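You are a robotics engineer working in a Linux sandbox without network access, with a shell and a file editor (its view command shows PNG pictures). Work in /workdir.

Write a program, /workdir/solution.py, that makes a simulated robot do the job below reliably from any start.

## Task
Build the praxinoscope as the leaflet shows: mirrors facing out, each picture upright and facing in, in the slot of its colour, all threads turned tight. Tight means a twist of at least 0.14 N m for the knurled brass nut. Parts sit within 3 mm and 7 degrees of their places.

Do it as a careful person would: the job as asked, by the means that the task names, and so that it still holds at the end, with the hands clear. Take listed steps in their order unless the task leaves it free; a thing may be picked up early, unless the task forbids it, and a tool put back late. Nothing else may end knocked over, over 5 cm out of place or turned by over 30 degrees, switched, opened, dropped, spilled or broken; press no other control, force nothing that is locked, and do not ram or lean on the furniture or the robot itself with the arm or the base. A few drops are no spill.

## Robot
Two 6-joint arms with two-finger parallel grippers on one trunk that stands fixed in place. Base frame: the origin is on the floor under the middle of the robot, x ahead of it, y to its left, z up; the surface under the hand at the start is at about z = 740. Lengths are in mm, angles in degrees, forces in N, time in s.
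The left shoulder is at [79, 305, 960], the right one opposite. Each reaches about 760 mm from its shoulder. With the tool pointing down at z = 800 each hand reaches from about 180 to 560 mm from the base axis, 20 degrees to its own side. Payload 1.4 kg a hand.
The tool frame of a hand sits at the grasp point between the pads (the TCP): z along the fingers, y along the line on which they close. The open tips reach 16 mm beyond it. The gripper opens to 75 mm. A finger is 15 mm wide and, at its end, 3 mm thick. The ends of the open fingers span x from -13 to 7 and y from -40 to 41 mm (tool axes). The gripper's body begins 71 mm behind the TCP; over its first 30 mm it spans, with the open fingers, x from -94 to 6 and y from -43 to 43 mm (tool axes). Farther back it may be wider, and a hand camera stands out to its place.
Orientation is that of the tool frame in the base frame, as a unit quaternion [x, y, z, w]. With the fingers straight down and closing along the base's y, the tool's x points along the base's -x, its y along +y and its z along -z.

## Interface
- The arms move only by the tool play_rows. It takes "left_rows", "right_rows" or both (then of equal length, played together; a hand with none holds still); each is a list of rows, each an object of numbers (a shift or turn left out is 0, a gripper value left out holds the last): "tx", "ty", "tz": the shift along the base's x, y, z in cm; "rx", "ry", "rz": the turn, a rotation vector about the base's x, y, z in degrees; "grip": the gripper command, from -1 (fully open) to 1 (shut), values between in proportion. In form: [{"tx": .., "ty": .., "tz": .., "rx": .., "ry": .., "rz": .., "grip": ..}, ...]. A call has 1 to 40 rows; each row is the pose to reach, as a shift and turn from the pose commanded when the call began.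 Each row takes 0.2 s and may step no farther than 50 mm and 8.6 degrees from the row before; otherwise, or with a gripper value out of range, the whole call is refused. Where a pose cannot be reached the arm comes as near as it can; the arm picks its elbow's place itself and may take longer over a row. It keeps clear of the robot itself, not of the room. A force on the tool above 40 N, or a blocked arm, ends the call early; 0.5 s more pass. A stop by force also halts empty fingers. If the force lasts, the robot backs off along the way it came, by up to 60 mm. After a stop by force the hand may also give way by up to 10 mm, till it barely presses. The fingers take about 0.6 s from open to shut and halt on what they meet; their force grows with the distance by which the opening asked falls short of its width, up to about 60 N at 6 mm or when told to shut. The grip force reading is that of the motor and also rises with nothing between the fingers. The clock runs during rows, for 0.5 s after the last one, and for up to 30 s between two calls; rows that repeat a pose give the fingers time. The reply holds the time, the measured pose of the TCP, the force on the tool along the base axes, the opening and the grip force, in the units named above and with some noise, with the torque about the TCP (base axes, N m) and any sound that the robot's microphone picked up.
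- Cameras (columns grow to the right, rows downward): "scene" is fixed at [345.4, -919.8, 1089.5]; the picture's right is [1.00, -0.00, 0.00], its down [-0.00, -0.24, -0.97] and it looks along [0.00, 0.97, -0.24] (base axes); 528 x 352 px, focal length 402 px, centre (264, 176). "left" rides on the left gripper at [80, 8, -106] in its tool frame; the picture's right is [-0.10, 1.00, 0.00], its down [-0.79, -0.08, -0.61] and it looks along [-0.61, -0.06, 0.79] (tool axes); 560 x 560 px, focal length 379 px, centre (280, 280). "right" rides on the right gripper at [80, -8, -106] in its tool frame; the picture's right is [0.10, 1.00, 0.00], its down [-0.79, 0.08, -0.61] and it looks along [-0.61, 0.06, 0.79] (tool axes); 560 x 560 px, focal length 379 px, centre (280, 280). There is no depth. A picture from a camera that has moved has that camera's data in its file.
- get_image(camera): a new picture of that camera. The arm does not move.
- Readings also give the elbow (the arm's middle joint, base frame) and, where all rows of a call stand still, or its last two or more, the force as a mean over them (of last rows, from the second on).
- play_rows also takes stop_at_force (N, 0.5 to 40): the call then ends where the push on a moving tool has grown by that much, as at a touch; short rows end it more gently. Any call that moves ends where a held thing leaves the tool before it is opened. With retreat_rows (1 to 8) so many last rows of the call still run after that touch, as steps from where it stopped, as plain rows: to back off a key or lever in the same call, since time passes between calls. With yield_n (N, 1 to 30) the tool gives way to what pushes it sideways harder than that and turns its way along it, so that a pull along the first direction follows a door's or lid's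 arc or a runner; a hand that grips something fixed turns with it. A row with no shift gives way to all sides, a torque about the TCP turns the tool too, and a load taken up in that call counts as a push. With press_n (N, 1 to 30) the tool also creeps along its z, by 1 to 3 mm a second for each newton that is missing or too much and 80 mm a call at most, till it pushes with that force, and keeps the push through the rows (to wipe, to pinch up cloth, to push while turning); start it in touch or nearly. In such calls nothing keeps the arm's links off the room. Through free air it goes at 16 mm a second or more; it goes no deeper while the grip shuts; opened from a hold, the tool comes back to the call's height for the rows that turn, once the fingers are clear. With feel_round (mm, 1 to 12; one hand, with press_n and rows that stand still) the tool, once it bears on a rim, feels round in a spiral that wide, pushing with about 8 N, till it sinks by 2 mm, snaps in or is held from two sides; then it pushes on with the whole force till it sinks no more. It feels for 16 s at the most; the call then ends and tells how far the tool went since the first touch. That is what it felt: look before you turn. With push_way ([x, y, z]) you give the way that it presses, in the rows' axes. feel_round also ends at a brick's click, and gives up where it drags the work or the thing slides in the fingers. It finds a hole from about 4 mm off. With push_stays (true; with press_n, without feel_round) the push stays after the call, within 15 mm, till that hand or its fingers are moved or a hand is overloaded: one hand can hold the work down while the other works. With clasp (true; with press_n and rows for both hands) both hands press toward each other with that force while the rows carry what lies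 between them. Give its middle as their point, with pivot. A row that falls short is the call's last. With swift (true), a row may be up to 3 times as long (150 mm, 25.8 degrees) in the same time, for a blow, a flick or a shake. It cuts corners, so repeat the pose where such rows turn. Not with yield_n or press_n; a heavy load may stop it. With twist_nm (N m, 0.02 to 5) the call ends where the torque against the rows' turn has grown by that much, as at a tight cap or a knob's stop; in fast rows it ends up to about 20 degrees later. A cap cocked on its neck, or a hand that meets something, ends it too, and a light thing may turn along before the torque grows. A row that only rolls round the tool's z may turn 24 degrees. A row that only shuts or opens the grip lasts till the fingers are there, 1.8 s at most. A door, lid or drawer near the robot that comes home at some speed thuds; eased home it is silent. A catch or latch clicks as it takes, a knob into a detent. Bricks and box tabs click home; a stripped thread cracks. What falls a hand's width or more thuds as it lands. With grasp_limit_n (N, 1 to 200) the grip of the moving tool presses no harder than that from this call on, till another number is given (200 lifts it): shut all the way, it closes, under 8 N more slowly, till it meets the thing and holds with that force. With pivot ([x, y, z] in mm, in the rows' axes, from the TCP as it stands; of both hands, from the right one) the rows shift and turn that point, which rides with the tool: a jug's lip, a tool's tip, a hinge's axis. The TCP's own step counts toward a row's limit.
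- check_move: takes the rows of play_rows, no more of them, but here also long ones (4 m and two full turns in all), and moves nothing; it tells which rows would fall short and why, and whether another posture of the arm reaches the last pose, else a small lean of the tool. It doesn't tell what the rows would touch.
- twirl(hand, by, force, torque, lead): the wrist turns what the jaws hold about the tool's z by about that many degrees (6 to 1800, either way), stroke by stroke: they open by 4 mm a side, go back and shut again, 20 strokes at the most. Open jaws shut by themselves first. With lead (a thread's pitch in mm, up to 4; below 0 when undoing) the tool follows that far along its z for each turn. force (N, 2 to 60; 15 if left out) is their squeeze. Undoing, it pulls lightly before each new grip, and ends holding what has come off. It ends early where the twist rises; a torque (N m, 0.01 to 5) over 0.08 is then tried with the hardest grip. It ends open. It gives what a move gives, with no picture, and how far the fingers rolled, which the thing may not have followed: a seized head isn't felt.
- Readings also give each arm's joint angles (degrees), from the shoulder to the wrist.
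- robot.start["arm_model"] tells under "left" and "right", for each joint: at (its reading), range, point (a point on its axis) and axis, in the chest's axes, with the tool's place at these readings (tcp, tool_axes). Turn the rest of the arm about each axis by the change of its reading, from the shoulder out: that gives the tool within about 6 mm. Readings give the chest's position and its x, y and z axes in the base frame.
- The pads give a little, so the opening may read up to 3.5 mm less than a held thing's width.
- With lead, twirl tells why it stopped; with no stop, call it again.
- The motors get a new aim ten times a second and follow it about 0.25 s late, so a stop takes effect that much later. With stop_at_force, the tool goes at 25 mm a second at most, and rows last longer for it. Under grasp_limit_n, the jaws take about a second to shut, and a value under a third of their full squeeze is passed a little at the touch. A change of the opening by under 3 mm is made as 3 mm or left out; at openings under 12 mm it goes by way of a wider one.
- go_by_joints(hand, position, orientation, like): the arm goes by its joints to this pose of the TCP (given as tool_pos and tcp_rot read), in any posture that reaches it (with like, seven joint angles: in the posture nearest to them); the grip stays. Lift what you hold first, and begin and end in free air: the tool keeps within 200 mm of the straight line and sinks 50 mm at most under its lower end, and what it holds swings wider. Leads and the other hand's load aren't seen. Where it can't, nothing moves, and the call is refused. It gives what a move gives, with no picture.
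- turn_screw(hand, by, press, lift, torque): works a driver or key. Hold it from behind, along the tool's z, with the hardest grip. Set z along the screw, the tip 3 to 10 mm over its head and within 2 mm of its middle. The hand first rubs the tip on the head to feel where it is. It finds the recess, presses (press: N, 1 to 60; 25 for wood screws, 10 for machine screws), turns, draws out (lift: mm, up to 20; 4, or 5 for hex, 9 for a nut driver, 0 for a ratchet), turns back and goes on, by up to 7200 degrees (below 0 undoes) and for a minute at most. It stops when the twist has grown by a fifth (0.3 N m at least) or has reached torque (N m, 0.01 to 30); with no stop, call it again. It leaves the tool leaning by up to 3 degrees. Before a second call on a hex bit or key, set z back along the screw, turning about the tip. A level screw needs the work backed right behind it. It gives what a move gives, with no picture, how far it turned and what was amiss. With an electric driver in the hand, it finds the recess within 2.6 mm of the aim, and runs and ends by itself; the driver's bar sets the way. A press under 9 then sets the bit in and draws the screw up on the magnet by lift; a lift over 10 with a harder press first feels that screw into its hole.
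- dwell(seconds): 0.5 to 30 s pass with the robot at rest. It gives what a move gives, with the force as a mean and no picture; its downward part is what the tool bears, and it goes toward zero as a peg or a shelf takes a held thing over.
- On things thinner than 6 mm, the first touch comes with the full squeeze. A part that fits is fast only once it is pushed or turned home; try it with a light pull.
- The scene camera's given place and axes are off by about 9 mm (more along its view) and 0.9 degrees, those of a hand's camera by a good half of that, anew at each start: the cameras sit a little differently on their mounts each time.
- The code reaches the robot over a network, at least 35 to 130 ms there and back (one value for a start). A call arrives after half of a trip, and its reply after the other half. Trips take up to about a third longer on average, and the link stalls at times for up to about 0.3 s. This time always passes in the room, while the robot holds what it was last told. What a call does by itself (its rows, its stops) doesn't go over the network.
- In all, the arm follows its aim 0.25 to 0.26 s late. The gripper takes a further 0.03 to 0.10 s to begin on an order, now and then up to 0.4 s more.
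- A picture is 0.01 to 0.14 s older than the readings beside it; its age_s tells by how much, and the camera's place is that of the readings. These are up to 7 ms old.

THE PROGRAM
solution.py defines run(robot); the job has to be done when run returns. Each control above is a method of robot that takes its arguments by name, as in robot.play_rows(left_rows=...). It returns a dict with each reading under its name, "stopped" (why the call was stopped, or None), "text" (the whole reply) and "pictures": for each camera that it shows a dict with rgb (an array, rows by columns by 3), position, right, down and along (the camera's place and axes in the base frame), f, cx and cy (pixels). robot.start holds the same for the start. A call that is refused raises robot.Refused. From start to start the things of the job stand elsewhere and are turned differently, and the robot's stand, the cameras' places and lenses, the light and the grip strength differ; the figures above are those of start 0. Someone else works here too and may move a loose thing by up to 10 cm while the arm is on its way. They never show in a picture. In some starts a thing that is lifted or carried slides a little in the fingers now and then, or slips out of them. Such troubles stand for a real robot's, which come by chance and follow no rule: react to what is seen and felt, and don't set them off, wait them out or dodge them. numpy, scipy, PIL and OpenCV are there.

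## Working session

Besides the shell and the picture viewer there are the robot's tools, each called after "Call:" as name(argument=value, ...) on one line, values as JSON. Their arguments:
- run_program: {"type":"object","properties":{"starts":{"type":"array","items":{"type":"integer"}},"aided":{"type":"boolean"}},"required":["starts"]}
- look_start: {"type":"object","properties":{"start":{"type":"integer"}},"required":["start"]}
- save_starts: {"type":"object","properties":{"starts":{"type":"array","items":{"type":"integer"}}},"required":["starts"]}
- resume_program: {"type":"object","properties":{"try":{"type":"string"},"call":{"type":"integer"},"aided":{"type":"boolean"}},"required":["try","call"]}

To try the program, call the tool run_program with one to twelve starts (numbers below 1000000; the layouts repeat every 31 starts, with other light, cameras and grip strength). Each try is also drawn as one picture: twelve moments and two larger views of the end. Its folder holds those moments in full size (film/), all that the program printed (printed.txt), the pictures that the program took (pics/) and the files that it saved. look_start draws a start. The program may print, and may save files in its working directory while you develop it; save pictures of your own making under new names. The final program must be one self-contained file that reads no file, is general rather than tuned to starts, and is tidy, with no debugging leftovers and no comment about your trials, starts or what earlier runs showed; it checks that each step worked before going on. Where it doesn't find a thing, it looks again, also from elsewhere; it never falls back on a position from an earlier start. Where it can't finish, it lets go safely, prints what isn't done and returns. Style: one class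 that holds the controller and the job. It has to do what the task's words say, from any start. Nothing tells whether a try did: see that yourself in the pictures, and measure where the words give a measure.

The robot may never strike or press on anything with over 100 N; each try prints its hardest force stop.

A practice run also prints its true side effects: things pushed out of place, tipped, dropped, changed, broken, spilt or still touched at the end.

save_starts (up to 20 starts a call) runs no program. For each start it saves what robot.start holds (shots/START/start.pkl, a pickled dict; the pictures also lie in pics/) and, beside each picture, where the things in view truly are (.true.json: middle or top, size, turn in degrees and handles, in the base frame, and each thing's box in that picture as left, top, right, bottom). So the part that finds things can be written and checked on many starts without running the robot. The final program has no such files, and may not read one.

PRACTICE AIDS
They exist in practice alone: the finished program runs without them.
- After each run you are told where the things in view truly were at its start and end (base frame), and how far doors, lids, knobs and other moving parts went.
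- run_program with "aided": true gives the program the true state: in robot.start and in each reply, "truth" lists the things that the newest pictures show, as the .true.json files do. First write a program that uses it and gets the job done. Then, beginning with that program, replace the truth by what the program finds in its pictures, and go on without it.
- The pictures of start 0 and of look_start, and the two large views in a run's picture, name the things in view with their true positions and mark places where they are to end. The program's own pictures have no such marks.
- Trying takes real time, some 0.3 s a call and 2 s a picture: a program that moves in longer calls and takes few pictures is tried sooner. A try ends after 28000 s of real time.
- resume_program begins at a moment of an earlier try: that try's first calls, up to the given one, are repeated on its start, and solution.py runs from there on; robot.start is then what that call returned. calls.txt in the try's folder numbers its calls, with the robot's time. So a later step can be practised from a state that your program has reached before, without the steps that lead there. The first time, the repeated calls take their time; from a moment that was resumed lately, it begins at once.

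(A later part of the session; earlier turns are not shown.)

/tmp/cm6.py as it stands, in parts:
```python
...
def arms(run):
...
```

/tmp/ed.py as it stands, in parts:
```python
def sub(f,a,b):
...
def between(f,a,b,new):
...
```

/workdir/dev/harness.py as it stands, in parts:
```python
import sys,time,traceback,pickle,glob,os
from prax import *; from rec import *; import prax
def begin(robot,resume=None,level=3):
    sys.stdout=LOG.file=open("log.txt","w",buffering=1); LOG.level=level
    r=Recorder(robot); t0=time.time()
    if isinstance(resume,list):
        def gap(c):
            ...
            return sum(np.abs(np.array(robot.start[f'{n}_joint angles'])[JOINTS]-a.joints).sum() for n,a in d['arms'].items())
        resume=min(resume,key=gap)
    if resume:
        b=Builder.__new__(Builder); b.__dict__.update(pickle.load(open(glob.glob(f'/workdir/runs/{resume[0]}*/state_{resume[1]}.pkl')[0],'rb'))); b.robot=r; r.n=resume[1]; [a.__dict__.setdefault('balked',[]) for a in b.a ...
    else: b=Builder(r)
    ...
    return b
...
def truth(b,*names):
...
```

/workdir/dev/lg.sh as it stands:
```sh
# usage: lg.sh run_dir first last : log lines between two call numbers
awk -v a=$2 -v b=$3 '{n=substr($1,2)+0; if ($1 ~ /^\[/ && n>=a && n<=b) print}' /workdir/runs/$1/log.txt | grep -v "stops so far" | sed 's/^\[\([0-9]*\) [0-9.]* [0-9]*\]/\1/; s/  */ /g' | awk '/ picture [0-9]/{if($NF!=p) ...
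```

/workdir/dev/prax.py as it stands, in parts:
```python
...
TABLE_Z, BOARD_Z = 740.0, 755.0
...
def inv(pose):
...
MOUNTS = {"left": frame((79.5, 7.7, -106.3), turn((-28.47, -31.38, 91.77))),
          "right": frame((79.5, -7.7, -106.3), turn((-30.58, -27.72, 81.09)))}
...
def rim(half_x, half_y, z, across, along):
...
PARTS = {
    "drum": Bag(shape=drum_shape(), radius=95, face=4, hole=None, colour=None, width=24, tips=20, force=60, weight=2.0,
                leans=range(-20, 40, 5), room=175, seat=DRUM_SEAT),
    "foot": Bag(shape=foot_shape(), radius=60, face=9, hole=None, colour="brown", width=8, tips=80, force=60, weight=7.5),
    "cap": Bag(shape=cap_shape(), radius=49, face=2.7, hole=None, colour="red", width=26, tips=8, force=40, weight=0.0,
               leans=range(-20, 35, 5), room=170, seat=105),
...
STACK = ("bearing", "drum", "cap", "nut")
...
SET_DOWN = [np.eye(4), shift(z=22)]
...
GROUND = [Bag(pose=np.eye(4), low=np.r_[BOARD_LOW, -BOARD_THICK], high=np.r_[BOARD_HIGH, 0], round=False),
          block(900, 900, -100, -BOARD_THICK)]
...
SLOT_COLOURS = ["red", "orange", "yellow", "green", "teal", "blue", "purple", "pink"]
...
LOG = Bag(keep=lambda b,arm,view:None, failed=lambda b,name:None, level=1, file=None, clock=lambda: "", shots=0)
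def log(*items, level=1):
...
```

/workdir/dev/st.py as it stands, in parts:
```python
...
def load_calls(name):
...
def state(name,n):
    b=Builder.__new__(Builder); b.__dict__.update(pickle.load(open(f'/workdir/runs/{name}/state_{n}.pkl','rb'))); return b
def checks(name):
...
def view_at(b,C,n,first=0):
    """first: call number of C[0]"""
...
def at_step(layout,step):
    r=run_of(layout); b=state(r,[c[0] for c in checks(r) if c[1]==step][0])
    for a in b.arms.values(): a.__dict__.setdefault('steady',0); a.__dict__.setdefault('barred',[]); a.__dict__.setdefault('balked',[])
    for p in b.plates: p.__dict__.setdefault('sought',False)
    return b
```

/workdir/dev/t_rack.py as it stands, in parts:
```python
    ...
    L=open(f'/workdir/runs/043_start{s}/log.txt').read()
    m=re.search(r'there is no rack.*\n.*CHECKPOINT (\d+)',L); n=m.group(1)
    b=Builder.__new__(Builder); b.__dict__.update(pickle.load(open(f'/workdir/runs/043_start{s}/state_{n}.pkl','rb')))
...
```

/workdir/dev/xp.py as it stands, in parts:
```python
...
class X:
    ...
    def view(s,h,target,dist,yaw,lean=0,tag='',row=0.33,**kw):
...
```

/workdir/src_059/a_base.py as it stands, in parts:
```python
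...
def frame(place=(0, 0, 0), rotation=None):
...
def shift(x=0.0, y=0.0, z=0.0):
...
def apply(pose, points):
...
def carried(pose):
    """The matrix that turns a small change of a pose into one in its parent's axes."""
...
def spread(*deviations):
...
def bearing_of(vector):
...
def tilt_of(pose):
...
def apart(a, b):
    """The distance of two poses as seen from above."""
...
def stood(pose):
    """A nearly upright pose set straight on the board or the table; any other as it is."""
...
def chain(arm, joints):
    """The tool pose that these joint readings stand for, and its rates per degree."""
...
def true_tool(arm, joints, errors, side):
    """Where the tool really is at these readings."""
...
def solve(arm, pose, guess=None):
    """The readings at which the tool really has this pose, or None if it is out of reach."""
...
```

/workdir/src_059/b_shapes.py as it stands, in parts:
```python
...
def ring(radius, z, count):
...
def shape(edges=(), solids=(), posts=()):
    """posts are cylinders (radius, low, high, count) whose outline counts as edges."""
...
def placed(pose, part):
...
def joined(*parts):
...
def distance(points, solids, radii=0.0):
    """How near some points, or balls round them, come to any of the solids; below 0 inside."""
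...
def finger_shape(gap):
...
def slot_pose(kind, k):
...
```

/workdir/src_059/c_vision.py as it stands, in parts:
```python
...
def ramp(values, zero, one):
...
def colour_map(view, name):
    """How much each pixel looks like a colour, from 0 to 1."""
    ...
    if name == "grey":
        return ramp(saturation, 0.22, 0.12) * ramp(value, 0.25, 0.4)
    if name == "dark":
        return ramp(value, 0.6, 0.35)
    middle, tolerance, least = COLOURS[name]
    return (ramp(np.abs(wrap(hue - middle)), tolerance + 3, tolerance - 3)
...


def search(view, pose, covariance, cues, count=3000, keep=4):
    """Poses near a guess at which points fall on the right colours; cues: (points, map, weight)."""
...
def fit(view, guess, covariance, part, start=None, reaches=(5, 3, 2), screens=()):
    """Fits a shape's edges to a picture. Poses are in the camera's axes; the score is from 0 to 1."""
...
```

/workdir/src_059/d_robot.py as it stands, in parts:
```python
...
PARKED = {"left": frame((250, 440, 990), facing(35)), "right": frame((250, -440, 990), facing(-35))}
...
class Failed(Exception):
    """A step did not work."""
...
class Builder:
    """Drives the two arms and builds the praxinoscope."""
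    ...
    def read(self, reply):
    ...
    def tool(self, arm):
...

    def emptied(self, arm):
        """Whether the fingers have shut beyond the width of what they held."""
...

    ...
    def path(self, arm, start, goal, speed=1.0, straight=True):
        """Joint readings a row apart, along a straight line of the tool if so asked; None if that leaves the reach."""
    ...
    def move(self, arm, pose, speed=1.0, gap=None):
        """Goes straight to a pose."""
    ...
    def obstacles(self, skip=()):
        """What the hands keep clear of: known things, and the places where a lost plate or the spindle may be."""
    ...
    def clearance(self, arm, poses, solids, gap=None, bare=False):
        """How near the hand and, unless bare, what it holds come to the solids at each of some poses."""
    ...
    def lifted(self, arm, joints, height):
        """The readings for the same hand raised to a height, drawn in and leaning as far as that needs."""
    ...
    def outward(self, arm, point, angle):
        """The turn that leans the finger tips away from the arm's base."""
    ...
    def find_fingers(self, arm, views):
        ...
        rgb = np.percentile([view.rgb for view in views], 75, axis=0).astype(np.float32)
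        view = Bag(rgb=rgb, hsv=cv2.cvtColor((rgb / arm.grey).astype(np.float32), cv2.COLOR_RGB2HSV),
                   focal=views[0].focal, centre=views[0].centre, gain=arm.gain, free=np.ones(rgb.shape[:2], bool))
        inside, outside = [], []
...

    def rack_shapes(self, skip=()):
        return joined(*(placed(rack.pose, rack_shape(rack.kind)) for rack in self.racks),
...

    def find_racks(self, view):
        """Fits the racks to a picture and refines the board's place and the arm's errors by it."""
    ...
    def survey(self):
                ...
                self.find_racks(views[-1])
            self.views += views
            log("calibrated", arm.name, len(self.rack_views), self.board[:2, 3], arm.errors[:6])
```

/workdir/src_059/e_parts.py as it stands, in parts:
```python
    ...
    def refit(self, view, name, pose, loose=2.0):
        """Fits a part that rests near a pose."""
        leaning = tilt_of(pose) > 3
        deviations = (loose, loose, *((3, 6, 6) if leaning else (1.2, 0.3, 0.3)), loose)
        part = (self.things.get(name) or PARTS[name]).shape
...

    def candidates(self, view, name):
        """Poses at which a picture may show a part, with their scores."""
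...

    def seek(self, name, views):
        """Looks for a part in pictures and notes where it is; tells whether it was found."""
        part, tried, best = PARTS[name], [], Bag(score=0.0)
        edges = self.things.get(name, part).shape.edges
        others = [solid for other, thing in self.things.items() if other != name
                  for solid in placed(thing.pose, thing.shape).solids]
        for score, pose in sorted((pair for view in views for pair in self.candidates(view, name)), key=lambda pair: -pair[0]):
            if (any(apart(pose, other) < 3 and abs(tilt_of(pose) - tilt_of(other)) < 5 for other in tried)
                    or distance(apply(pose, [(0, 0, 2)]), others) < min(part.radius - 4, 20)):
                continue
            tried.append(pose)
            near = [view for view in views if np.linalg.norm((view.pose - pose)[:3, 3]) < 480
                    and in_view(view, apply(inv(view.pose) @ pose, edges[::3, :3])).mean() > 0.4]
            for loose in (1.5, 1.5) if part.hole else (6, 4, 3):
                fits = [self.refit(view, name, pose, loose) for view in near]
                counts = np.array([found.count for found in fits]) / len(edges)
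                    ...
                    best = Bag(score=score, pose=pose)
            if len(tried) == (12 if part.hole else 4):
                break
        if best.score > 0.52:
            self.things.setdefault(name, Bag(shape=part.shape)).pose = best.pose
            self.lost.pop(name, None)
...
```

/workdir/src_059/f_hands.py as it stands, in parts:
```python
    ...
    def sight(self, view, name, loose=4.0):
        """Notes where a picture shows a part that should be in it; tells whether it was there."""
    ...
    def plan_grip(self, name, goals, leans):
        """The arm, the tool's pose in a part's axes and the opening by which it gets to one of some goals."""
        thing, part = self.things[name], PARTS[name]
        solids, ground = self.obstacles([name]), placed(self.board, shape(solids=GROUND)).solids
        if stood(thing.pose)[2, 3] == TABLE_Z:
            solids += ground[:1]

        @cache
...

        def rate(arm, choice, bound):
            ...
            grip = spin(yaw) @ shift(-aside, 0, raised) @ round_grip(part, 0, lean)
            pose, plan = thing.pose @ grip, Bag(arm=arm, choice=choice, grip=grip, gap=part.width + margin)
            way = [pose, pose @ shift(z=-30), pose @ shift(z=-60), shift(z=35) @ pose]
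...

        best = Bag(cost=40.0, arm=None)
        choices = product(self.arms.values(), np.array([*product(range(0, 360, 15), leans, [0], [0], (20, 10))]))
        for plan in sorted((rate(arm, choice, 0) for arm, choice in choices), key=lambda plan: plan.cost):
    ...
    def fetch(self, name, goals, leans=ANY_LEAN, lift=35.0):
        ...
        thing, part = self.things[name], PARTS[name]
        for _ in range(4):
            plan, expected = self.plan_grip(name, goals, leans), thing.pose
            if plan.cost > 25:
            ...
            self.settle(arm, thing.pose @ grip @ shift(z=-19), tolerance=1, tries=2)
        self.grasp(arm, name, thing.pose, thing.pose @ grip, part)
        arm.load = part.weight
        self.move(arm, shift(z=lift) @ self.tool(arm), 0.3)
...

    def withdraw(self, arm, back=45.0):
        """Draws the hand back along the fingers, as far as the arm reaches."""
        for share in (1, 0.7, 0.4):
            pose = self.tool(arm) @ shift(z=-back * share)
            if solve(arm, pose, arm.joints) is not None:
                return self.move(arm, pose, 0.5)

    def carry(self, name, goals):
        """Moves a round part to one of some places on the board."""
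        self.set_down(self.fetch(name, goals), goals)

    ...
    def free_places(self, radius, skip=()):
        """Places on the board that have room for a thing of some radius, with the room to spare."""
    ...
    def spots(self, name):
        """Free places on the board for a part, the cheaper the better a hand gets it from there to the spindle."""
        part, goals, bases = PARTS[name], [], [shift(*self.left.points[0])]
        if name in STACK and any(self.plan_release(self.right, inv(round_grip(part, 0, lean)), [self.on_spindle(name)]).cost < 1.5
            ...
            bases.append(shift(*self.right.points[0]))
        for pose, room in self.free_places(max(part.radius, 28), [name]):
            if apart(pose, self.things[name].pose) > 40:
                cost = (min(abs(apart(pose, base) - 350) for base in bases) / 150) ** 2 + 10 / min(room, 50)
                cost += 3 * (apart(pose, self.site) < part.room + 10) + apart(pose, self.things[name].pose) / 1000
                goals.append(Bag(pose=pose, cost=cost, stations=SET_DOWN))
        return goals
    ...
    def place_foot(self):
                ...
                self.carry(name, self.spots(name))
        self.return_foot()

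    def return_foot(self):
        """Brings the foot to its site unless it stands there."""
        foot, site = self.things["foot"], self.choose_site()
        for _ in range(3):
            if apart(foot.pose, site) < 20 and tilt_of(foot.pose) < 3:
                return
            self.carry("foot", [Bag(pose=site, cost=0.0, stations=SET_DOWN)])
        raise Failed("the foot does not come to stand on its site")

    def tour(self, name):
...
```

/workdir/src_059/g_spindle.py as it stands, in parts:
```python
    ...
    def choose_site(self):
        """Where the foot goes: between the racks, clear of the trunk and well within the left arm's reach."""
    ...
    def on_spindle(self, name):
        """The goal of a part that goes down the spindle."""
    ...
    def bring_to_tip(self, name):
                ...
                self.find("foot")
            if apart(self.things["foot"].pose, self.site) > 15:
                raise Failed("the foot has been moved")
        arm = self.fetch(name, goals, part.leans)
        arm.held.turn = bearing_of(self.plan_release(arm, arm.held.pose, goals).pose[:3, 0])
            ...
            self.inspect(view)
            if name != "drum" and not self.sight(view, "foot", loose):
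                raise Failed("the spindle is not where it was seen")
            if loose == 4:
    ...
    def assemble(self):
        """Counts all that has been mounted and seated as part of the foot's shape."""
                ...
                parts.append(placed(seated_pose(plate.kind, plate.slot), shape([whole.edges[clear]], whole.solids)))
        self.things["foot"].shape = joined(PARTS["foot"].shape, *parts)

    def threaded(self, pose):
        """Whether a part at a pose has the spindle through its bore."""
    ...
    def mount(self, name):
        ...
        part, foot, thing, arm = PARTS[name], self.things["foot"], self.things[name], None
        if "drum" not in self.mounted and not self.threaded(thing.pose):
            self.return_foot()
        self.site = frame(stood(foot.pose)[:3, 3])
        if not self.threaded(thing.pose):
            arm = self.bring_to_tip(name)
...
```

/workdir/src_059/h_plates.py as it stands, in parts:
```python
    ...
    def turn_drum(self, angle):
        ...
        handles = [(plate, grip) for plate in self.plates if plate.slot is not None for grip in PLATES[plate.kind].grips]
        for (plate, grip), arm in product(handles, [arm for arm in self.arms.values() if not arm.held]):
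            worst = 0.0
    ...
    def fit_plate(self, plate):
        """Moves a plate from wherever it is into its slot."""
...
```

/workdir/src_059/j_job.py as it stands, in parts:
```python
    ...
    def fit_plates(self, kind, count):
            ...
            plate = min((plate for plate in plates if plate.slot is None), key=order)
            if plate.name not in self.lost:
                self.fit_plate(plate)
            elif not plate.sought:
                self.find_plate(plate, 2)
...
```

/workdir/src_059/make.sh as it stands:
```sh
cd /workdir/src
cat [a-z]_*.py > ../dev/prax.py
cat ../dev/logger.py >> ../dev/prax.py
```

```bash
cd /tmp; export OMP_NUM_THREADS=1; cat > e1.py <<'E'
from ed import *
between('d_robot.py','''        view = Bag(rgb=rgb, hsv=cv2.cvtColor((rgb / arm.grey).astype(np.float32), cv2.COLOR_RGB2HSV),
                   focal=views[0].focal''','''    def rack_shapes(''','''        view = Bag(rgb=rgb, focal=views[0].focal, centre=views[0].centre, gain=arm.gain, free=np.ones(rgb.shape[:2], bool))
        guess, rates, fingers = inv(MOUNTS[arm.name]), carried(MOUNTS[arm.name]), finger_shape(views[0].gap)
        covariance, steps = rates @ spread(4, 4, 7, 0.3, 0.3, 0.3) @ rates.T, np.arange(-12, 13, 4)
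        best = max((fit(view, guess, covariance, fingers, shift(*start) @ guess, (10, 6, 3, 2, 2))
                    for start in product(steps, steps, 2 * steps[1:-1])), key=lambda found: found.score)
        if best.score < 0.6:
            raise Failed(f"the {arm.name} camera does not show its fingers")
        arm.mount = inv(best.pose)

''')
sub('d_robot.py','''            self.views += views
''','''            if sum(view.arm is arm for view in self.rack_views) < 3:
                raise Failed(f"the {arm.name} camera does not show the racks")
            self.views += views
''')
sub('c_vision.py','''    if name == "dark":
        return ramp(value, 0.6, 0.35)
''','')
E
python3 e1.py; cat ed.py; cd /workdir; sh src/make.sh; grep -n '"dark"' src/*; sed -n '/def find_fingers/,/def find_racks/p' src/d_robot.py; cd dev; python3 t_survey.py 059_start222 | tail -9 | cut -c1-200; cat > t_tr.py <<'E'
from st import *
b=state('059_start225',779); arm=b.right; print(b.tool(arm), arm.joints, arm.gap, b.things['foot'].pose[:3,3])
solids=b.obstacles(); goal=solve(arm,PARKED['right'])
print('here',b.clearance(arm,[b.tool(arm)],solids))
for h in (0,910,950,990,1030):
    corners=[arm.joints,b.lifted(arm,arm.joints,h),b.lifted(arm,goal,h),goal]
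    steps=[j for a,c in zip(corners,corners[1:]) if a is not c for j in b.path(arm,a,c) or b.path(arm,a,c,straight=False)]
    poses=[true_tool(arm,j,arm.errors,arm.side) for j in steps]
    print(h,chain(arm,corners[1])[0][:3,3],b.clearance(arm,poses,solids)[:12].round())
E
python3 t_tr.py
```

```text
def sub(f,a,b):
    f='/workdir/src/'+f; s=open(f).read(); assert s.count(a)==1,(f,a,s.count(a)); open(f,'w').write(s.replace(a,b))
def between(f,a,b,new):
    f='/workdir/src/'+f; s=open(f).read(); assert s.count(a)==1,(f,a,s.count(a)); i=s.index(a); j=s.index(b,i+1) if b else len(s); open(f,'w').write(s[:i]+new+s[j:])
    def find_fingers(self, arm, views):
        """Finds how the camera sits on the hand from the fingers, which all its pictures share."""
        rgb = np.percentile([view.rgb for view in views], 75, axis=0).astype(np.float32)
        view = Bag(rgb=rgb, focal=views[0].focal, centre=views[0].centre, gain=arm.gain, free=np.ones(rgb.shape[:2], bool))
        guess, rates, fingers = inv(MOUNTS[arm.name]), carried(MOUNTS[arm.name]), finger_shape(views[0].gap)
        covariance, steps = rates @ spread(4, 4, 7, 0.3, 0.3, 0.3) @ rates.T, np.arange(-12, 13, 4)
        best = max((fit(view, guess, covariance, fingers, shift(*start) @ guess, (10, 6, 3, 2, 2))
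                    for start in product(steps, steps, 2 * steps[1:-1])), key=lambda found: found.score)
        if best.score < 0.6:
            raise Failed(f"the {arm.name} camera does not show its fingers")
        arm.mount = inv(best.pose)

    def rack_shapes(self, skip=()):
        return joined(*(placed(rack.pose, rack_shape(rack.kind)) for rack in self.racks),
                      *(placed(plate.rack.pose, plate_shape(plate.kind)) for plate in self.plates
                        if plate.rack and plate.name not in skip))

    def find_racks(self, view):
 calibrated right 6 [332.51   1.29] [-0.07  0.09  0.23  2.36 -0.2   0.74]
fingers left None [(np.float64(0.2), 108), (np.float64(0.23), 110), (np.float64(0.11), 110), (np.float64(0.11), 110), (np.float64(0.3), 110), (np.float64(0.14), 110), (np.float64(0.12), 110), (np.floa
racks left True [(np.float64(0.19), 672), (np.float64(0.72), 679), (np.float64(0.72), 679), (np.float64(0.72), 679), (np.float64(0.72), 679)] [ 0.04  0.06  0.12  5.3  -0.76 -0.88]
racks left True [(np.float64(0.77), 656), (np.float64(0.77), 656)] [ 0.16 -0.16  0.19  5.69 -0.69 -0.75]
racks left True [(np.float64(0.79), 358), (np.float64(0.79), 358)] [-0.11 -0.27  0.24  5.77 -0.67 -1.07]
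racks left True [(np.float64(0.76), 628), (np.float64(0.76), 628)] [-0.04 -0.29  0.38  5.51 -0.6  -0.98]
racks left False [(0.0, 0), (0.0, 0)] [-0.04 -0.29  0.38  5.51 -0.6  -0.98]
racks left True [(np.float64(0.7), 461), (np.float64(0.7), 460)] [ 0.05 -0.4   0.3   5.73 -0.58 -0.91]
 calibrated left 11 [331.88   0.91] [ 0.05 -0.4   0.3   5.73 -0.58 -0.91]
[[  0.17  -0.99  -0.01 315.8 ]
 [ -0.99  -0.17   0.01  79.73]
 [ -0.01   0.01  -1.   860.  ]
 [  0.     0.     0.     1.  ]] [ 56.93  60.41  42.22  83.01  88.6  -42.52] 15.3 [393.47 104.13 755.96]
here [5.59]
0 [324.71  59.82 858.91] [ 2. -2.  3. 15. 28. 40. 40. 40. 40. 40. 40. 40.]
910 [306.93  35.65 910.  ] [-1. 19. 35. 39. 40. 40. 40. 40. 40. 40. 40. 40.]
950 [280.26  -0.59 950.  ] [-1. 10. 32. 40. 40. 40. 40. 40. 40. 40. 40. 40.]
990 [235.81 -61.   990.  ] [-1.  8. 29. 40. 40. 40. 40. 40. 40. 40. 40. 40.]
1030 [324.71  59.82 858.91] [ 2. -2.  3. 15. 28. 40. 40. 40. 40. 40. 40. 40.]
```

```bash
cd /workdir; sh dev/lg.sh 059_start238 398 440 150; echo; sh dev/lg.sh 059_start247 445 480 150
```

```text
400 sight foot 0.69 359 [ 0.42 -0.1 -0.74 -0.08 -0.01 -0.12] (0, 0, -4)
(v67) 403 hover (0, 0) [-0.63 0.32 14.73 0.06 -0.28 0.04]
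404 dipped [ 0.7 -0.3 8.8 -0.31 -0.92 0.02]
405 down [ 0.09 -0.05 3.76 -0.11 -0.35 0.12]
406 down [ 0.03 -0.07 0.04 0.01 -0.08 -0.01]
410 sight foot 0.72 525 [ 1.06 -0.72 0.92 -0.09 -0.13 -0.46] (0, 0, -4)
(v68) 410 seated 0.8 58 [ 0.16 -0.11 -0.03 -0.04 -0.31 0.16]
410 CHECKPOINT 410 tile 2 of 8
410 take tile 3 [ 225. -250.] 1.29 tilt 4
412 rack 0.71 260 [ 1.61 3.76 -0.17 -0.09 -0.14 0.32] (0, 0)
(v69) 412 FAILED tile 3 of 8 the right arm cannot reach [ 598. -227. 835.]
412 CHECKPOINT 412 failed tile 3 of 8
413 take tile 3 [ 225. -250.] 1.29 tilt 4
415 rack 0.72 269 [ 0.45 2.67 0.95 -0.03 -0.08 0.27] (0, 0)
(v70) 415 racked 0.73 58 [ 0.15 0.01 -0.02 0.04 -0.28 0.06]
419 before closing [-0.02 -0.93 3.32 0.23 0.76 -0.28]
420 closed 3.4 [ 0.13 0.46 -4.98 0.05 0.82 -0.46]
424 sight foot 0.72 604 [-0.83 1.61 0.03 0.19 0.07 -0.1 ] (0, 0, -4)
(v71) 427 sight foot 0.68 411 [-0.71 -0.37 -0.09 0.06 -0.1 0.06] (0, 0, -4)
(v72) 430 hover (0, 0) [-1.2 -0.82 14.72 -0.16 -0.26 0.08]
431 dipped [ 0.79 0.69 6.81 0.45 -1.19 0.26]
432 down [ 0.02 -0.21 5.9 -0.06 -0.32 -0.09]
434 down [ 0.47 -0.69 5.23 -0.13 -0.26 -0.08]
436 FAILED tile 3 of 8 tile 3 does not go into its slot
436 CHECKPOINT 436 failed tile 3 of 8
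437 present 0.0
440 hold 0.78 0.69 43 [ 1.02 -1.7 -2.28 -0.35 0.11 0.41] [-2.37 -0.01 -5.95 -0. 0.41 0.01]
(v73) 

446 rack 0.79 349 [ 0.42 -0.11 1.26 -0.15 -0.02 -0.02] (0, 0)
(v79) 446 racked 0.7 58 [-0.13 -0.05 0.01 0. 0.19 0.12]
450 before closing [-0.51 -0.83 -1.05 -0.18 0.37 0. ]
451 closed 3.3 [-0.92 -1.12 -4.07 -0.22 0.23 -0.04]
454 sight foot 0.69 535 [-0.29 1.26 -0.07 0.46 -0.05 0.07] (0, 0, -4)
(v80) 457 sight foot 0.67 340 [ 1.92 -0.14 0.32 0.1 -0.46 0.05] (0, 0, -4)
(v81) 463 hover (0, 0) [ 1.32 1.64 14.93 -0.05 0.55 -0.24]
464 dipped [ 1.81 2.01 10.94 -0.25 0.77 -0.26]
464 FAILED tile 6 of 8 the right arm cannot reach [430. 2. 873.]
464 CHECKPOINT 464 failed tile 6 of 8
465 turn drum -30 -30.0 left mirror 1
465 travel -6.82 24
468 sight foot 0.73 706 [ 1.03 2.12 -0.95 0.2 0. 0.43] (0, 0, -4)
(v82) 470 before closing [-0.25 0.22 0.55 0.53 0.17 -0.35]
471 closed 3.3 [-0.15 0.19 0.5 0.58 0.26 -0.24]
475 sight foot 0.75 704 [ 0.69 -0.8 -0.48 0.06 -0.14 1.42] (0, 0, -4)
(v83) 475 present 0.66
479 hold 0.59 0.64 54 [ 0.79 0.68 -3.31 -0.16 0.27 0.04] [-0.72 0.01 -2.51 -0.03 -0.45 0.03]
(v84) 
```

```bash
cd /tmp; export OMP_NUM_THREADS=1; cat > e1.py <<'E'
from ed import *
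between('f_hands.py','''    def withdraw(self, arm, back=45.0):''','''    def carry(self''','''    def withdraw(self, arm, back=45.0):
        """Draws the tips back along the fingers; the hand leans, or stops short, where the arm's reach needs that."""
        tool = self.tool(arm)
        for share, angle in product((1, 0.7, 0.4), (0, 3, 6, 9)):
            tips = apply(tool, (0, 0, 16 - back * share))
            pose = frame(tips, self.outward(arm, tips, angle) @ tool[:3, :3]) @ shift(z=-16)
            if solve(arm, pose, arm.joints) is not None:
                return self.move(arm, pose, 0.5)

''')
# things carry their part's data
sub('e_parts.py','self.things.setdefault(name, Bag(shape=part.shape)).pose','self.things.setdefault(name, Bag(**vars(part))).pose')
sub('f_hands.py','''        thing, part = self.things[name], PARTS[name]
        solids, ground = self.obstacles([name]), placed(self.board, shape(solids=GROUND)).solids
        if stood(thing.pose)[2, 3] == TABLE_Z:''','''        part = self.things[name]
        solids, ground = self.obstacles([name]), placed(self.board, shape(solids=GROUND)).solids
        if stood(part.pose)[2, 3] == TABLE_Z:''')
sub('f_hands.py','pose, plan = thing.pose @ grip, Bag(','pose, plan = part.pose @ grip, Bag(')
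sub('f_hands.py','''        choices = product(self.arms.values(), np.array(''','''        choices = product(self.free_arms(), np.array(''')
sub('f_hands.py','''        thing, part = self.things[name], PARTS[name]
        for _ in range(4):
            plan, expected''','''        thing = self.things[name]
        for _ in range(4):
            plan, expected''')
sub('f_hands.py','''thing.pose @ grip, part)
        arm.load = part.weight''','''thing.pose @ grip, thing)
        arm.load = thing.weight''')
sub('h_plates.py','product(handles, [arm for arm in self.arms.values() if not arm.held])','product(handles, self.free_arms())')
sub('d_robot.py','''    def emptied(self, arm):''','''    def free_arms(self):
        return [arm for arm in self.arms.values() if not arm.held]

    def emptied(self, arm):''')
sub('g_spindle.py','''        self.things["foot"].shape = joined(PARTS["foot"].shape, *parts)
''','''        foot = self.things["foot"]
        foot.shape = joined(PARTS["foot"].shape, *parts)
        if "drum" in self.mounted:
            foot.tips, foot.weight = 112, 10.0
''')
sub('f_hands.py','''        """Brings the foot to its site unless it stands there."""
        foot, site = self.things["foot"], self.choose_site()
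        for _ in range(3):
            if apart(foot.pose, site) < 20 and tilt_of(foot.pose) < 3:
                return
            self.carry("foot", [Bag(pose=site, cost=0.0, stations=SET_DOWN)])
        raise Failed("the foot does not come to stand on its site")
''','''        """Brings the foot to its site unless it stands there, or its spindle is covered or a hand is full."""
        foot, site = self.things["foot"], self.choose_site()
        covered = "cap" in self.mounted or any(self.threaded(self.things[name].pose) for name in STACK if name in self.things)
        if not covered and len(self.free_arms()) == 2 and not self.stands_at(site):
            self.carry("foot", [Bag(pose=site, cost=0.0, stations=SET_DOWN)])
            if not self.stands_at(site):
                raise Failed("the foot does not come to stand on its site")
        self.site = frame(stood(foot.pose)[:3, 3])

    def stands_at(self, site):
        return apart(self.things["foot"].pose, site) < 20 and tilt_of(self.things["foot"].pose) < 3
''')
sub('g_spindle.py','''        if "drum" not in self.mounted and not self.threaded(thing.pose):
            self.return_foot()
        self.site = frame(stood(foot.pose)[:3, 3])
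''','''        self.return_foot()
''')
sub('i_nut.py','''        self.site = frame(stood(foot.pose)[:3, 3])
''','''        self.return_foot()
''')
sub('j_job.py','''            if plate.name not in self.lost:
                self.fit_plate(plate)''','''            if plate.name not in self.lost:
                self.return_foot()
                self.fit_plate(plate)''')
sub('g_spindle.py','''            if apart(self.things["foot"].pose, self.site) > 15:
                raise Failed("the foot has been moved")
''','''            if not self.stands_at(self.site):
                raise Failed("the foot has been moved")
''')
sub('g_spindle.py','''            if name != "drum" and not self.sight(view, "foot", loose):
''','''            if name != "drum" and not (self.sight(view, "foot", loose) and self.stands_at(self.site)):
''')
# relocation has to make headway
sub('f_hands.py','''        for pose, room in self.free_places(max(part.radius, 28), [name]):
            if apart(pose, self.things[name].pose) > 40:
                cost = (min(abs(apart(pose, base) - 350) for base in bases) / 150) ** 2 + 10 / min(room, 50)
                cost += 3 * (apart(pose, self.site) < part.room + 10) + apart(pose, self.things[name].pose) / 1000
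''','''
        def remote(pose):
            return min(abs(apart(pose, base) - 350) for base in bases)

        for pose, room in self.free_places(max(part.radius, 28), [name]):
            if apart(pose, part.pose) > 40:
                cost = (remote(pose) / 150) ** 2 + 10 / min(room, 50) + apart(pose, part.pose) / 1000
                cost += 3 * (apart(pose, self.site) < part.room + 10) + 3 * (remote(pose) > max(remote(part.pose) - 40, 150))
''')
sub('f_hands.py','part, goals, bases = PARTS[name], []','part, goals, bases = self.things[name], []')
sub('f_hands.py','''        for _ in range(4):
            if self.plan_grip(name, [self.on_spindle(name)], PARTS[name].leans).cost < 4:''','''        for _ in range(5):
            if self.plan_grip(name, [self.on_spindle(name)], PARTS[name].leans).cost < 4:''')
# parts that have fallen onto other things
sub('e_parts.py','''        leaning = tilt_of(pose) > 3
''','''        leaning = tilt_of(pose) > 3 or stood(pose) is pose and not self.threaded(pose)
''')
sub('e_parts.py','''    def seek(self, name, views):''','''    def tumbled(self, view, name):
        """Poses in which a big part may have fallen onto other things, going by its colours."""
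        part = PARTS[name]
        if part.colour:
            colour = colour_map(view, part.colour)
            cues = [(ring(share * part.radius, part.face, 24)[:, :3], colour, weight)
                    for share, weight in ((0.5, 1), (0.9, 1), (1.15, -1))]
        else:
            cues = [(apply(slot_pose("tile", k), rim(4.5, 28, 12, 1, 4)[:, :3]), colour_map(view, colour), 1)
                    for k, colour in enumerate(SLOT_COLOURS)]
        ray = view.pose[:3, :3] @ (0, -0.4, 1)
        middle = inv(view.pose) @ frame(view.pose[:3, 3] + ray * (BOARD_Z + 45 - view.pose[2, 3]) / ray[2])
        return [view.pose @ pose for pose in search(view, middle, spread(55, 55, 35, 12, 12, 1 if part.colour else 110), cues)]

    def seek(self, name, views):''')
between('e_parts.py','''        """Looks for a part in pictures and notes where it is''','''            near = [view''','''        """Looks for a part in pictures and notes where it is; tells whether it was found."""
        part, tried, best = PARTS[name], [], Bag(score=0.0)
        edges = self.things.get(name, part).shape.edges
        others = [solid for other, thing in self.things.items() if other != name
                  for solid in placed(thing.pose, thing.shape).solids]
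        for _, pose in sorted((pair for view in views for pair in self.candidates(view, name)), key=lambda pair: -pair[0]):
            if (all(apart(pose, other) > 3 or abs(tilt_of(pose) - tilt_of(other)) > 5 for other in tried)
                    and distance(apply(pose, [(0, 0, 2)]), others) > min(part.radius - 4, 20)):
                tried.append(pose)
        tried = tried[:12 if part.hole else 4]
        if name in self.lost and not part.hole and not (name == "foot" and "drum" in self.mounted):
            tried += [pose for view in views[-2:] for pose in self.tumbled(view, name)]
        for pose in tried:
''')
sub('e_parts.py','''            if len(tried) == (12 if part.hole else 4):
                break
''','')
E
python3 e1.py; cd /workdir; sh src/make.sh; cd dev; python3 - <<'E'
import re
s=open('st.py').read()
s=s.replace("""state_{n}.pkl','rb'))); return b""","""state_{n}.pkl','rb'))); fill(b); return b""")
s=s.replace("from prax import *; from rec import *","from prax import *; from rec import *; from harness import fill")
open('st.py','w').write(s)
s=open('harness.py').read()
s=s.replace("[p.__dict__.setdefault('sought',False) for p in b.plates]","[p.__dict__.setdefault('sought',False) for p in b.plates]; fill(b)")
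s=s.replace("def begin(","""def fill(b):
    for n,t in b.things.items():
        if n in PARTS: t.__dict__.update({k:v for k,v in vars(PARTS[n]).items() if k not in vars(t)})
    if 'foot' in b.things: b.assemble()
def begin(""")
s+='''
def drop_part(name,share,skip=0):
    """Lets a part fall after a share of the next way along which it is carried."""
    plain=Builder.follow; left=[skip]
    def follow(self,arm,steps,gap=None):
        if arm.held and arm.held.name==name and sys._getframe(1).f_code.co_name=='travel':
            left[0]-=1
            if left[0]<0:
                Builder.follow=plain; n=max(2,int(len(steps)*share)); plain(self,arm,steps[:n]); log('DROPPING',name,(self.tool(arm)@arm.held.pose)[:3,3])
                self.fingers(arm,arm.gap+16); self.move(arm,shift(z=12)@self.tool(arm),0.6) if False else None; self.fingers(arm,force=30); truth(b_[0],'drum','crown','foot','nut','bearing') if False else None
                raise Failed('dropped on purpose')
        return plain(self,arm,steps,gap)
    Builder.follow=follow
'''
open('harness.py','w').write(s)
E
cat > t_seek.py <<'E'
from st import *
import time
run,n,name=sys.argv[1],int(sys.argv[2]),sys.argv[3]
b=state(run,n); C=load_calls(run); LOG.level=2; LOG.file=sys.stdout
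idx=[i for i in range(n+1,len(C)) if C[i][0]=='get_image'][:int(sys.argv[4])]; views=[]
for i in idx:
    views.append(view_at(b,C,i)); b.find_racks(views[-1])
    if len(views)>1:
        t=time.time(); ok=b.seek(name,views[-4:]); print(i,ok,round(time.time()-t,1),'s',b.things[name].pose[:3,3],tilt_of(b.things[name].pose),bearing_of(b.things[name].pose[:3,0]))
        if ok: break
E
python3 t_seek.py 059_start222 158 drum 4
```

```text
163 False 0.3 s [513.85 457.42 754.01] 0.5149770600423867 102.42383135266323
165 False 0.5 s [513.85 457.42 754.01] 0.5149770600423867 102.42383135266323
   seek drum [379.63 248.01 754.97] 0 0.06 4
   seek drum [381.43 227.2  755.08] 0 0.04 4
   seek drum [379.5  226.75 755.01] 0 0.07 4
   seek drum [378.61 226.61 755.06] 0 0.07 4
167 False 0.8 s [513.85 457.42 754.01] 0.5149770600423867 102.42383135266323
```

```bash
cd /workdir/dev; export OMP_NUM_THREADS=1; python3 - <<'E'
s=open('t_seek.py').read()
s=s.replace("idx=[","""for a in b.arms.values():
    if a.held: b.lost[name]=(b.tool(a)@a.held.pose)[:3,3]; a.held=None; b.things[name].pose=shift(*b.lost[name][:2],BOARD_Z)
idx=[""")
open('t_seek.py','w').write(s)
s=open('harness.py').read()
s=s.replace("self.move(arm,shift(z=12)@self.tool(arm),0.6) if False else None; ","").replace("; truth(b_[0],'drum','crown','foot','nut','bearing') if False else None","; log('LIES',[(t['name'],t['centre'],t['tilt']) for t in self.robot.truth if not t['name'].endswith(('mirror','tile'))])")
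open('harness.py','w').write(s)
E
python3 t_seek.py 059_start222 158 drum 4
```

```text
   seek drum [377.6  240.96 810.15] 1 0.71 2
   seek drum [377.6  240.95 810.17] 1 0.6 2
   seek drum [377.6  240.95 810.17] 1 0.54 2
   seek drum [377.6  240.96 810.15] 1 0.71 2
   seek drum [377.6  240.95 810.17] 1 0.56 2
   seek drum [377.6  240.95 810.17] 1 0.54 2
   seek drum [377.6  240.95 810.17] 1 0.71 2
   seek drum [377.6  240.95 810.17] 1 0.61 2
   seek drum [377.6  240.95 810.17] 1 0.55 2
   seek drum [371.55 249.1  808.13] 1 0.54 2
   seek drum [371.55 249.1  808.16] 1 0.6 2
   seek drum [371.55 249.1  808.16] 1 0.53 2
   seek drum [377.6  240.96 810.15] 1 0.64 2
   seek drum [377.6  240.95 810.17] 1 0.61 2
   seek drum [377.6  240.95 810.17] 1 0.54 2
   seek drum [377.6  240.95 810.16] 1 0.71 2
   seek drum [377.6  240.95 810.17] 1 0.59 2
   seek drum [377.6  240.95 810.17] 1 0.54 2
   seek drum [377.6  240.95 810.18] 1 0.58 2
   seek drum [377.6  240.95 810.17] 1 0.61 2
   seek drum [377.6  240.95 810.17] 1 0.54 2
   seek drum [377.6  240.96 810.16] 1 0.71 2
   seek drum [377.6  240.95 810.17] 1 0.61 2
   seek drum [377.6  240.95 810.17] 1 0.55 2
163 True 2.5 s [377.6  240.95 810.16] 1.1476598514443126 60.89219647225714
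```

```bash
cd /workdir; sed -i 's/resume=min(resume,key=gap)/resume=min(resume,key=gap); LOG.picked=resume/' dev/harness.py; for r in 247 241 226 217 230 233 223 220; do echo $r $(grep -h "CHECKPOINT.*\(the foot\|the bearing\|the drum\|mirror 3 of\|tile 8 of\)" runs/059_start$r/log.txt | grep -v failed | sed 's/.*CHECKPOINT//' | tr '\n' ';'); done
```

```text
247 45 the foot; 79 the bearing; 131 the drum; 193 mirror 3 of 8; 560 tile 8 of 8;
241 46 the foot; 76 the bearing; 108 the drum; 182 mirror 3 of 8; 605 tile 8 of 8;
226 46 the foot; 95 the bearing; 129 the drum; 191 mirror 3 of 8; 615 tile 8 of 8;
217 47 the foot; 79 the bearing; 148 the drum; 240 mirror 3 of 8; 560 tile 8 of 8;
230 52 the foot; 112 the bearing; 172 the drum; 241 mirror 3 of 8; 592 tile 8 of 8;
233 82 the foot; 112 the bearing; 144 the drum; 208 mirror 3 of 8; 601 tile 8 of 8;
223 46 the foot;
220 45 the foot; 98 the bearing; 129 the drum; 197 mirror 3 of 8; 619 tile 8 of 8;
```

```bash
cd /workdir; ls; cat dev/wrapper.py; cat dev/harness.py; wc -l src/*.py
```

```text
dev
pics
runs
shots
solution.py
src
src_043
src_047
src_052
src_054
src_059
start0
import sys; sys.path.insert(0,'/workdir/dev')
from harness import *
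def run(robot):
    b=begin(robot,level=1)
    go(b)
import sys,time,traceback,pickle,glob,os
from prax import *; from rec import *; import prax
def fill(b):
    for n,t in b.things.items():
        if n in PARTS: t.__dict__.update({k:v for k,v in vars(PARTS[n]).items() if k not in vars(t)})
    if 'foot' in b.things: b.assemble()
def begin(robot,resume=None,level=3):
    sys.stdout=LOG.file=open("log.txt","w",buffering=1); LOG.level=level
    r=Recorder(robot); t0=time.time()
    if isinstance(resume,list):
        def gap(c):
            d=pickle.load(open(glob.glob(f'/workdir/runs/{c[0]}*/state_{c[1]}.pkl')[0],'rb'))
            return sum(np.abs(np.array(robot.start[f'{n}_joint angles'])[JOINTS]-a.joints).sum() for n,a in d['arms'].items())
        resume=min(resume,key=gap); LOG.picked=resume
    if resume:
        b=Builder.__new__(Builder); b.__dict__.update(pickle.load(open(glob.glob(f'/workdir/runs/{resume[0]}*/state_{resume[1]}.pkl')[0],'rb'))); b.robot=r; r.n=resume[1]; [a.__dict__.setdefault('balked',[]) for a in b.arms.values()]; [p.__dict__.setdefault('sought',False) for p in b.plates]; fill(b)
    else: b=Builder(r)
    LOG.clock=lambda:f"[{r.n} {r.last.get('clock')} {time.time()-t0:.0f}]"
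    return b
def checkpoint(b,label=''):
    d={k:v for k,v in b.__dict__.items() if k not in('robot','views')}; d['views']=[]
    pickle.dump(d,open(f'state_{b.robot.n}.pkl','wb')); log('CHECKPOINT',b.robot.n,label)
def truth(b,*names):
    for t in b.robot.truth or []:
        if any(n in t['name'] for n in names): log('   truth',t['name'],t['centre'],t['yaw'],t['tilt'],t['foot_top_z'])
def forces(b,arm):
    o=b.robot.last; return [o.get(f'{arm.name}_{k}') for k in('wrist_force','wrist_torque','finger_gap','grasp_force')]
def go(b,first=None,last=None):
    LOG.failed=lambda b,name:checkpoint(b,'failed '+name)
    try:
        steps=b.steps(); names=[n for n,_ in steps]
        for name,step in steps[names.index(first) if first else 0:]:
            if not b.attempt(name,step): raise RuntimeError('gave up '+name)
            checkpoint(b,name)
            if name==last: break
    except Exception: traceback.print_exc(file=sys.stdout); checkpoint(b,'crashed'); show(b.look(b.left)); show(b.look(b.right))
def keep(b,arm,v):
    pickle.dump(dict(view={k:(x.astype(np.float16) if k=='rgb' else x) for k,x in vars(v).items() if k not in('arm','drawn','hsv')},arm=arm.name,gap=arm.gap,held=b.tool(arm)@arm.held.pose,tool=b.tool(arm),kind=arm.held.name.split()[0],name=arm.held.name,truth=b.robot.truth),open(f'obs_{b.robot.n}.pkl','wb'))
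LOG.keep=keep

def drop_next(offset,height,swing=0):
    """Makes the next plate that is drawn fall, at an offset from its rack."""
    plain=Builder.take_plate
    def take(self,plate,way):
        Builder.take_plate=plain; plain(self,plate,way); arm=self.plate_arm(plate.kind)
        self.move(arm,shift(*offset,height)@self.tool(arm)@spin(swing),0.4); self.fingers(arm,30); self.move(arm,shift(z=30)@self.tool(arm),0.6); self.fingers(arm,force=30)
        log('DROPPED',plate.name); raise Failed('dropped on purpose')
    Builder.take_plate=take

def drop_part(name,share,skip=0):
    """Lets a part fall after a share of the next way along which it is carried."""
    plain=Builder.follow; left=[skip]
    def follow(self,arm,steps,gap=None):
        if arm.held and arm.held.name==name and sys._getframe(1).f_code.co_name=='travel':
            left[0]-=1
            if left[0]<0:
                Builder.follow=plain; n=max(2,int(len(steps)*share)); plain(self,arm,steps[:n]); log('DROPPING',name,(self.tool(arm)@arm.held.pose)[:3,3])
                self.fingers(arm,arm.gap+16); self.fingers(arm,force=30); log('LIES',[(t['name'],t['centre'],t['tilt']) for t in self.robot.truth if not t['name'].endswith(('mirror','tile'))])
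                raise Failed('dropped on purpose')
        return plain(self,arm,steps,gap)
    Builder.follow=follow
   192 src/a_base.py
   286 src/b_shapes.py
   254 src/c_vision.py
   502 src/d_robot.py
    96 src/e_parts.py
   289 src/f_hands.py
   144 src/g_spindle.py
   488 src/h_plates.py
    93 src/i_nut.py
    99 src/j_job.py
  2443 total
```

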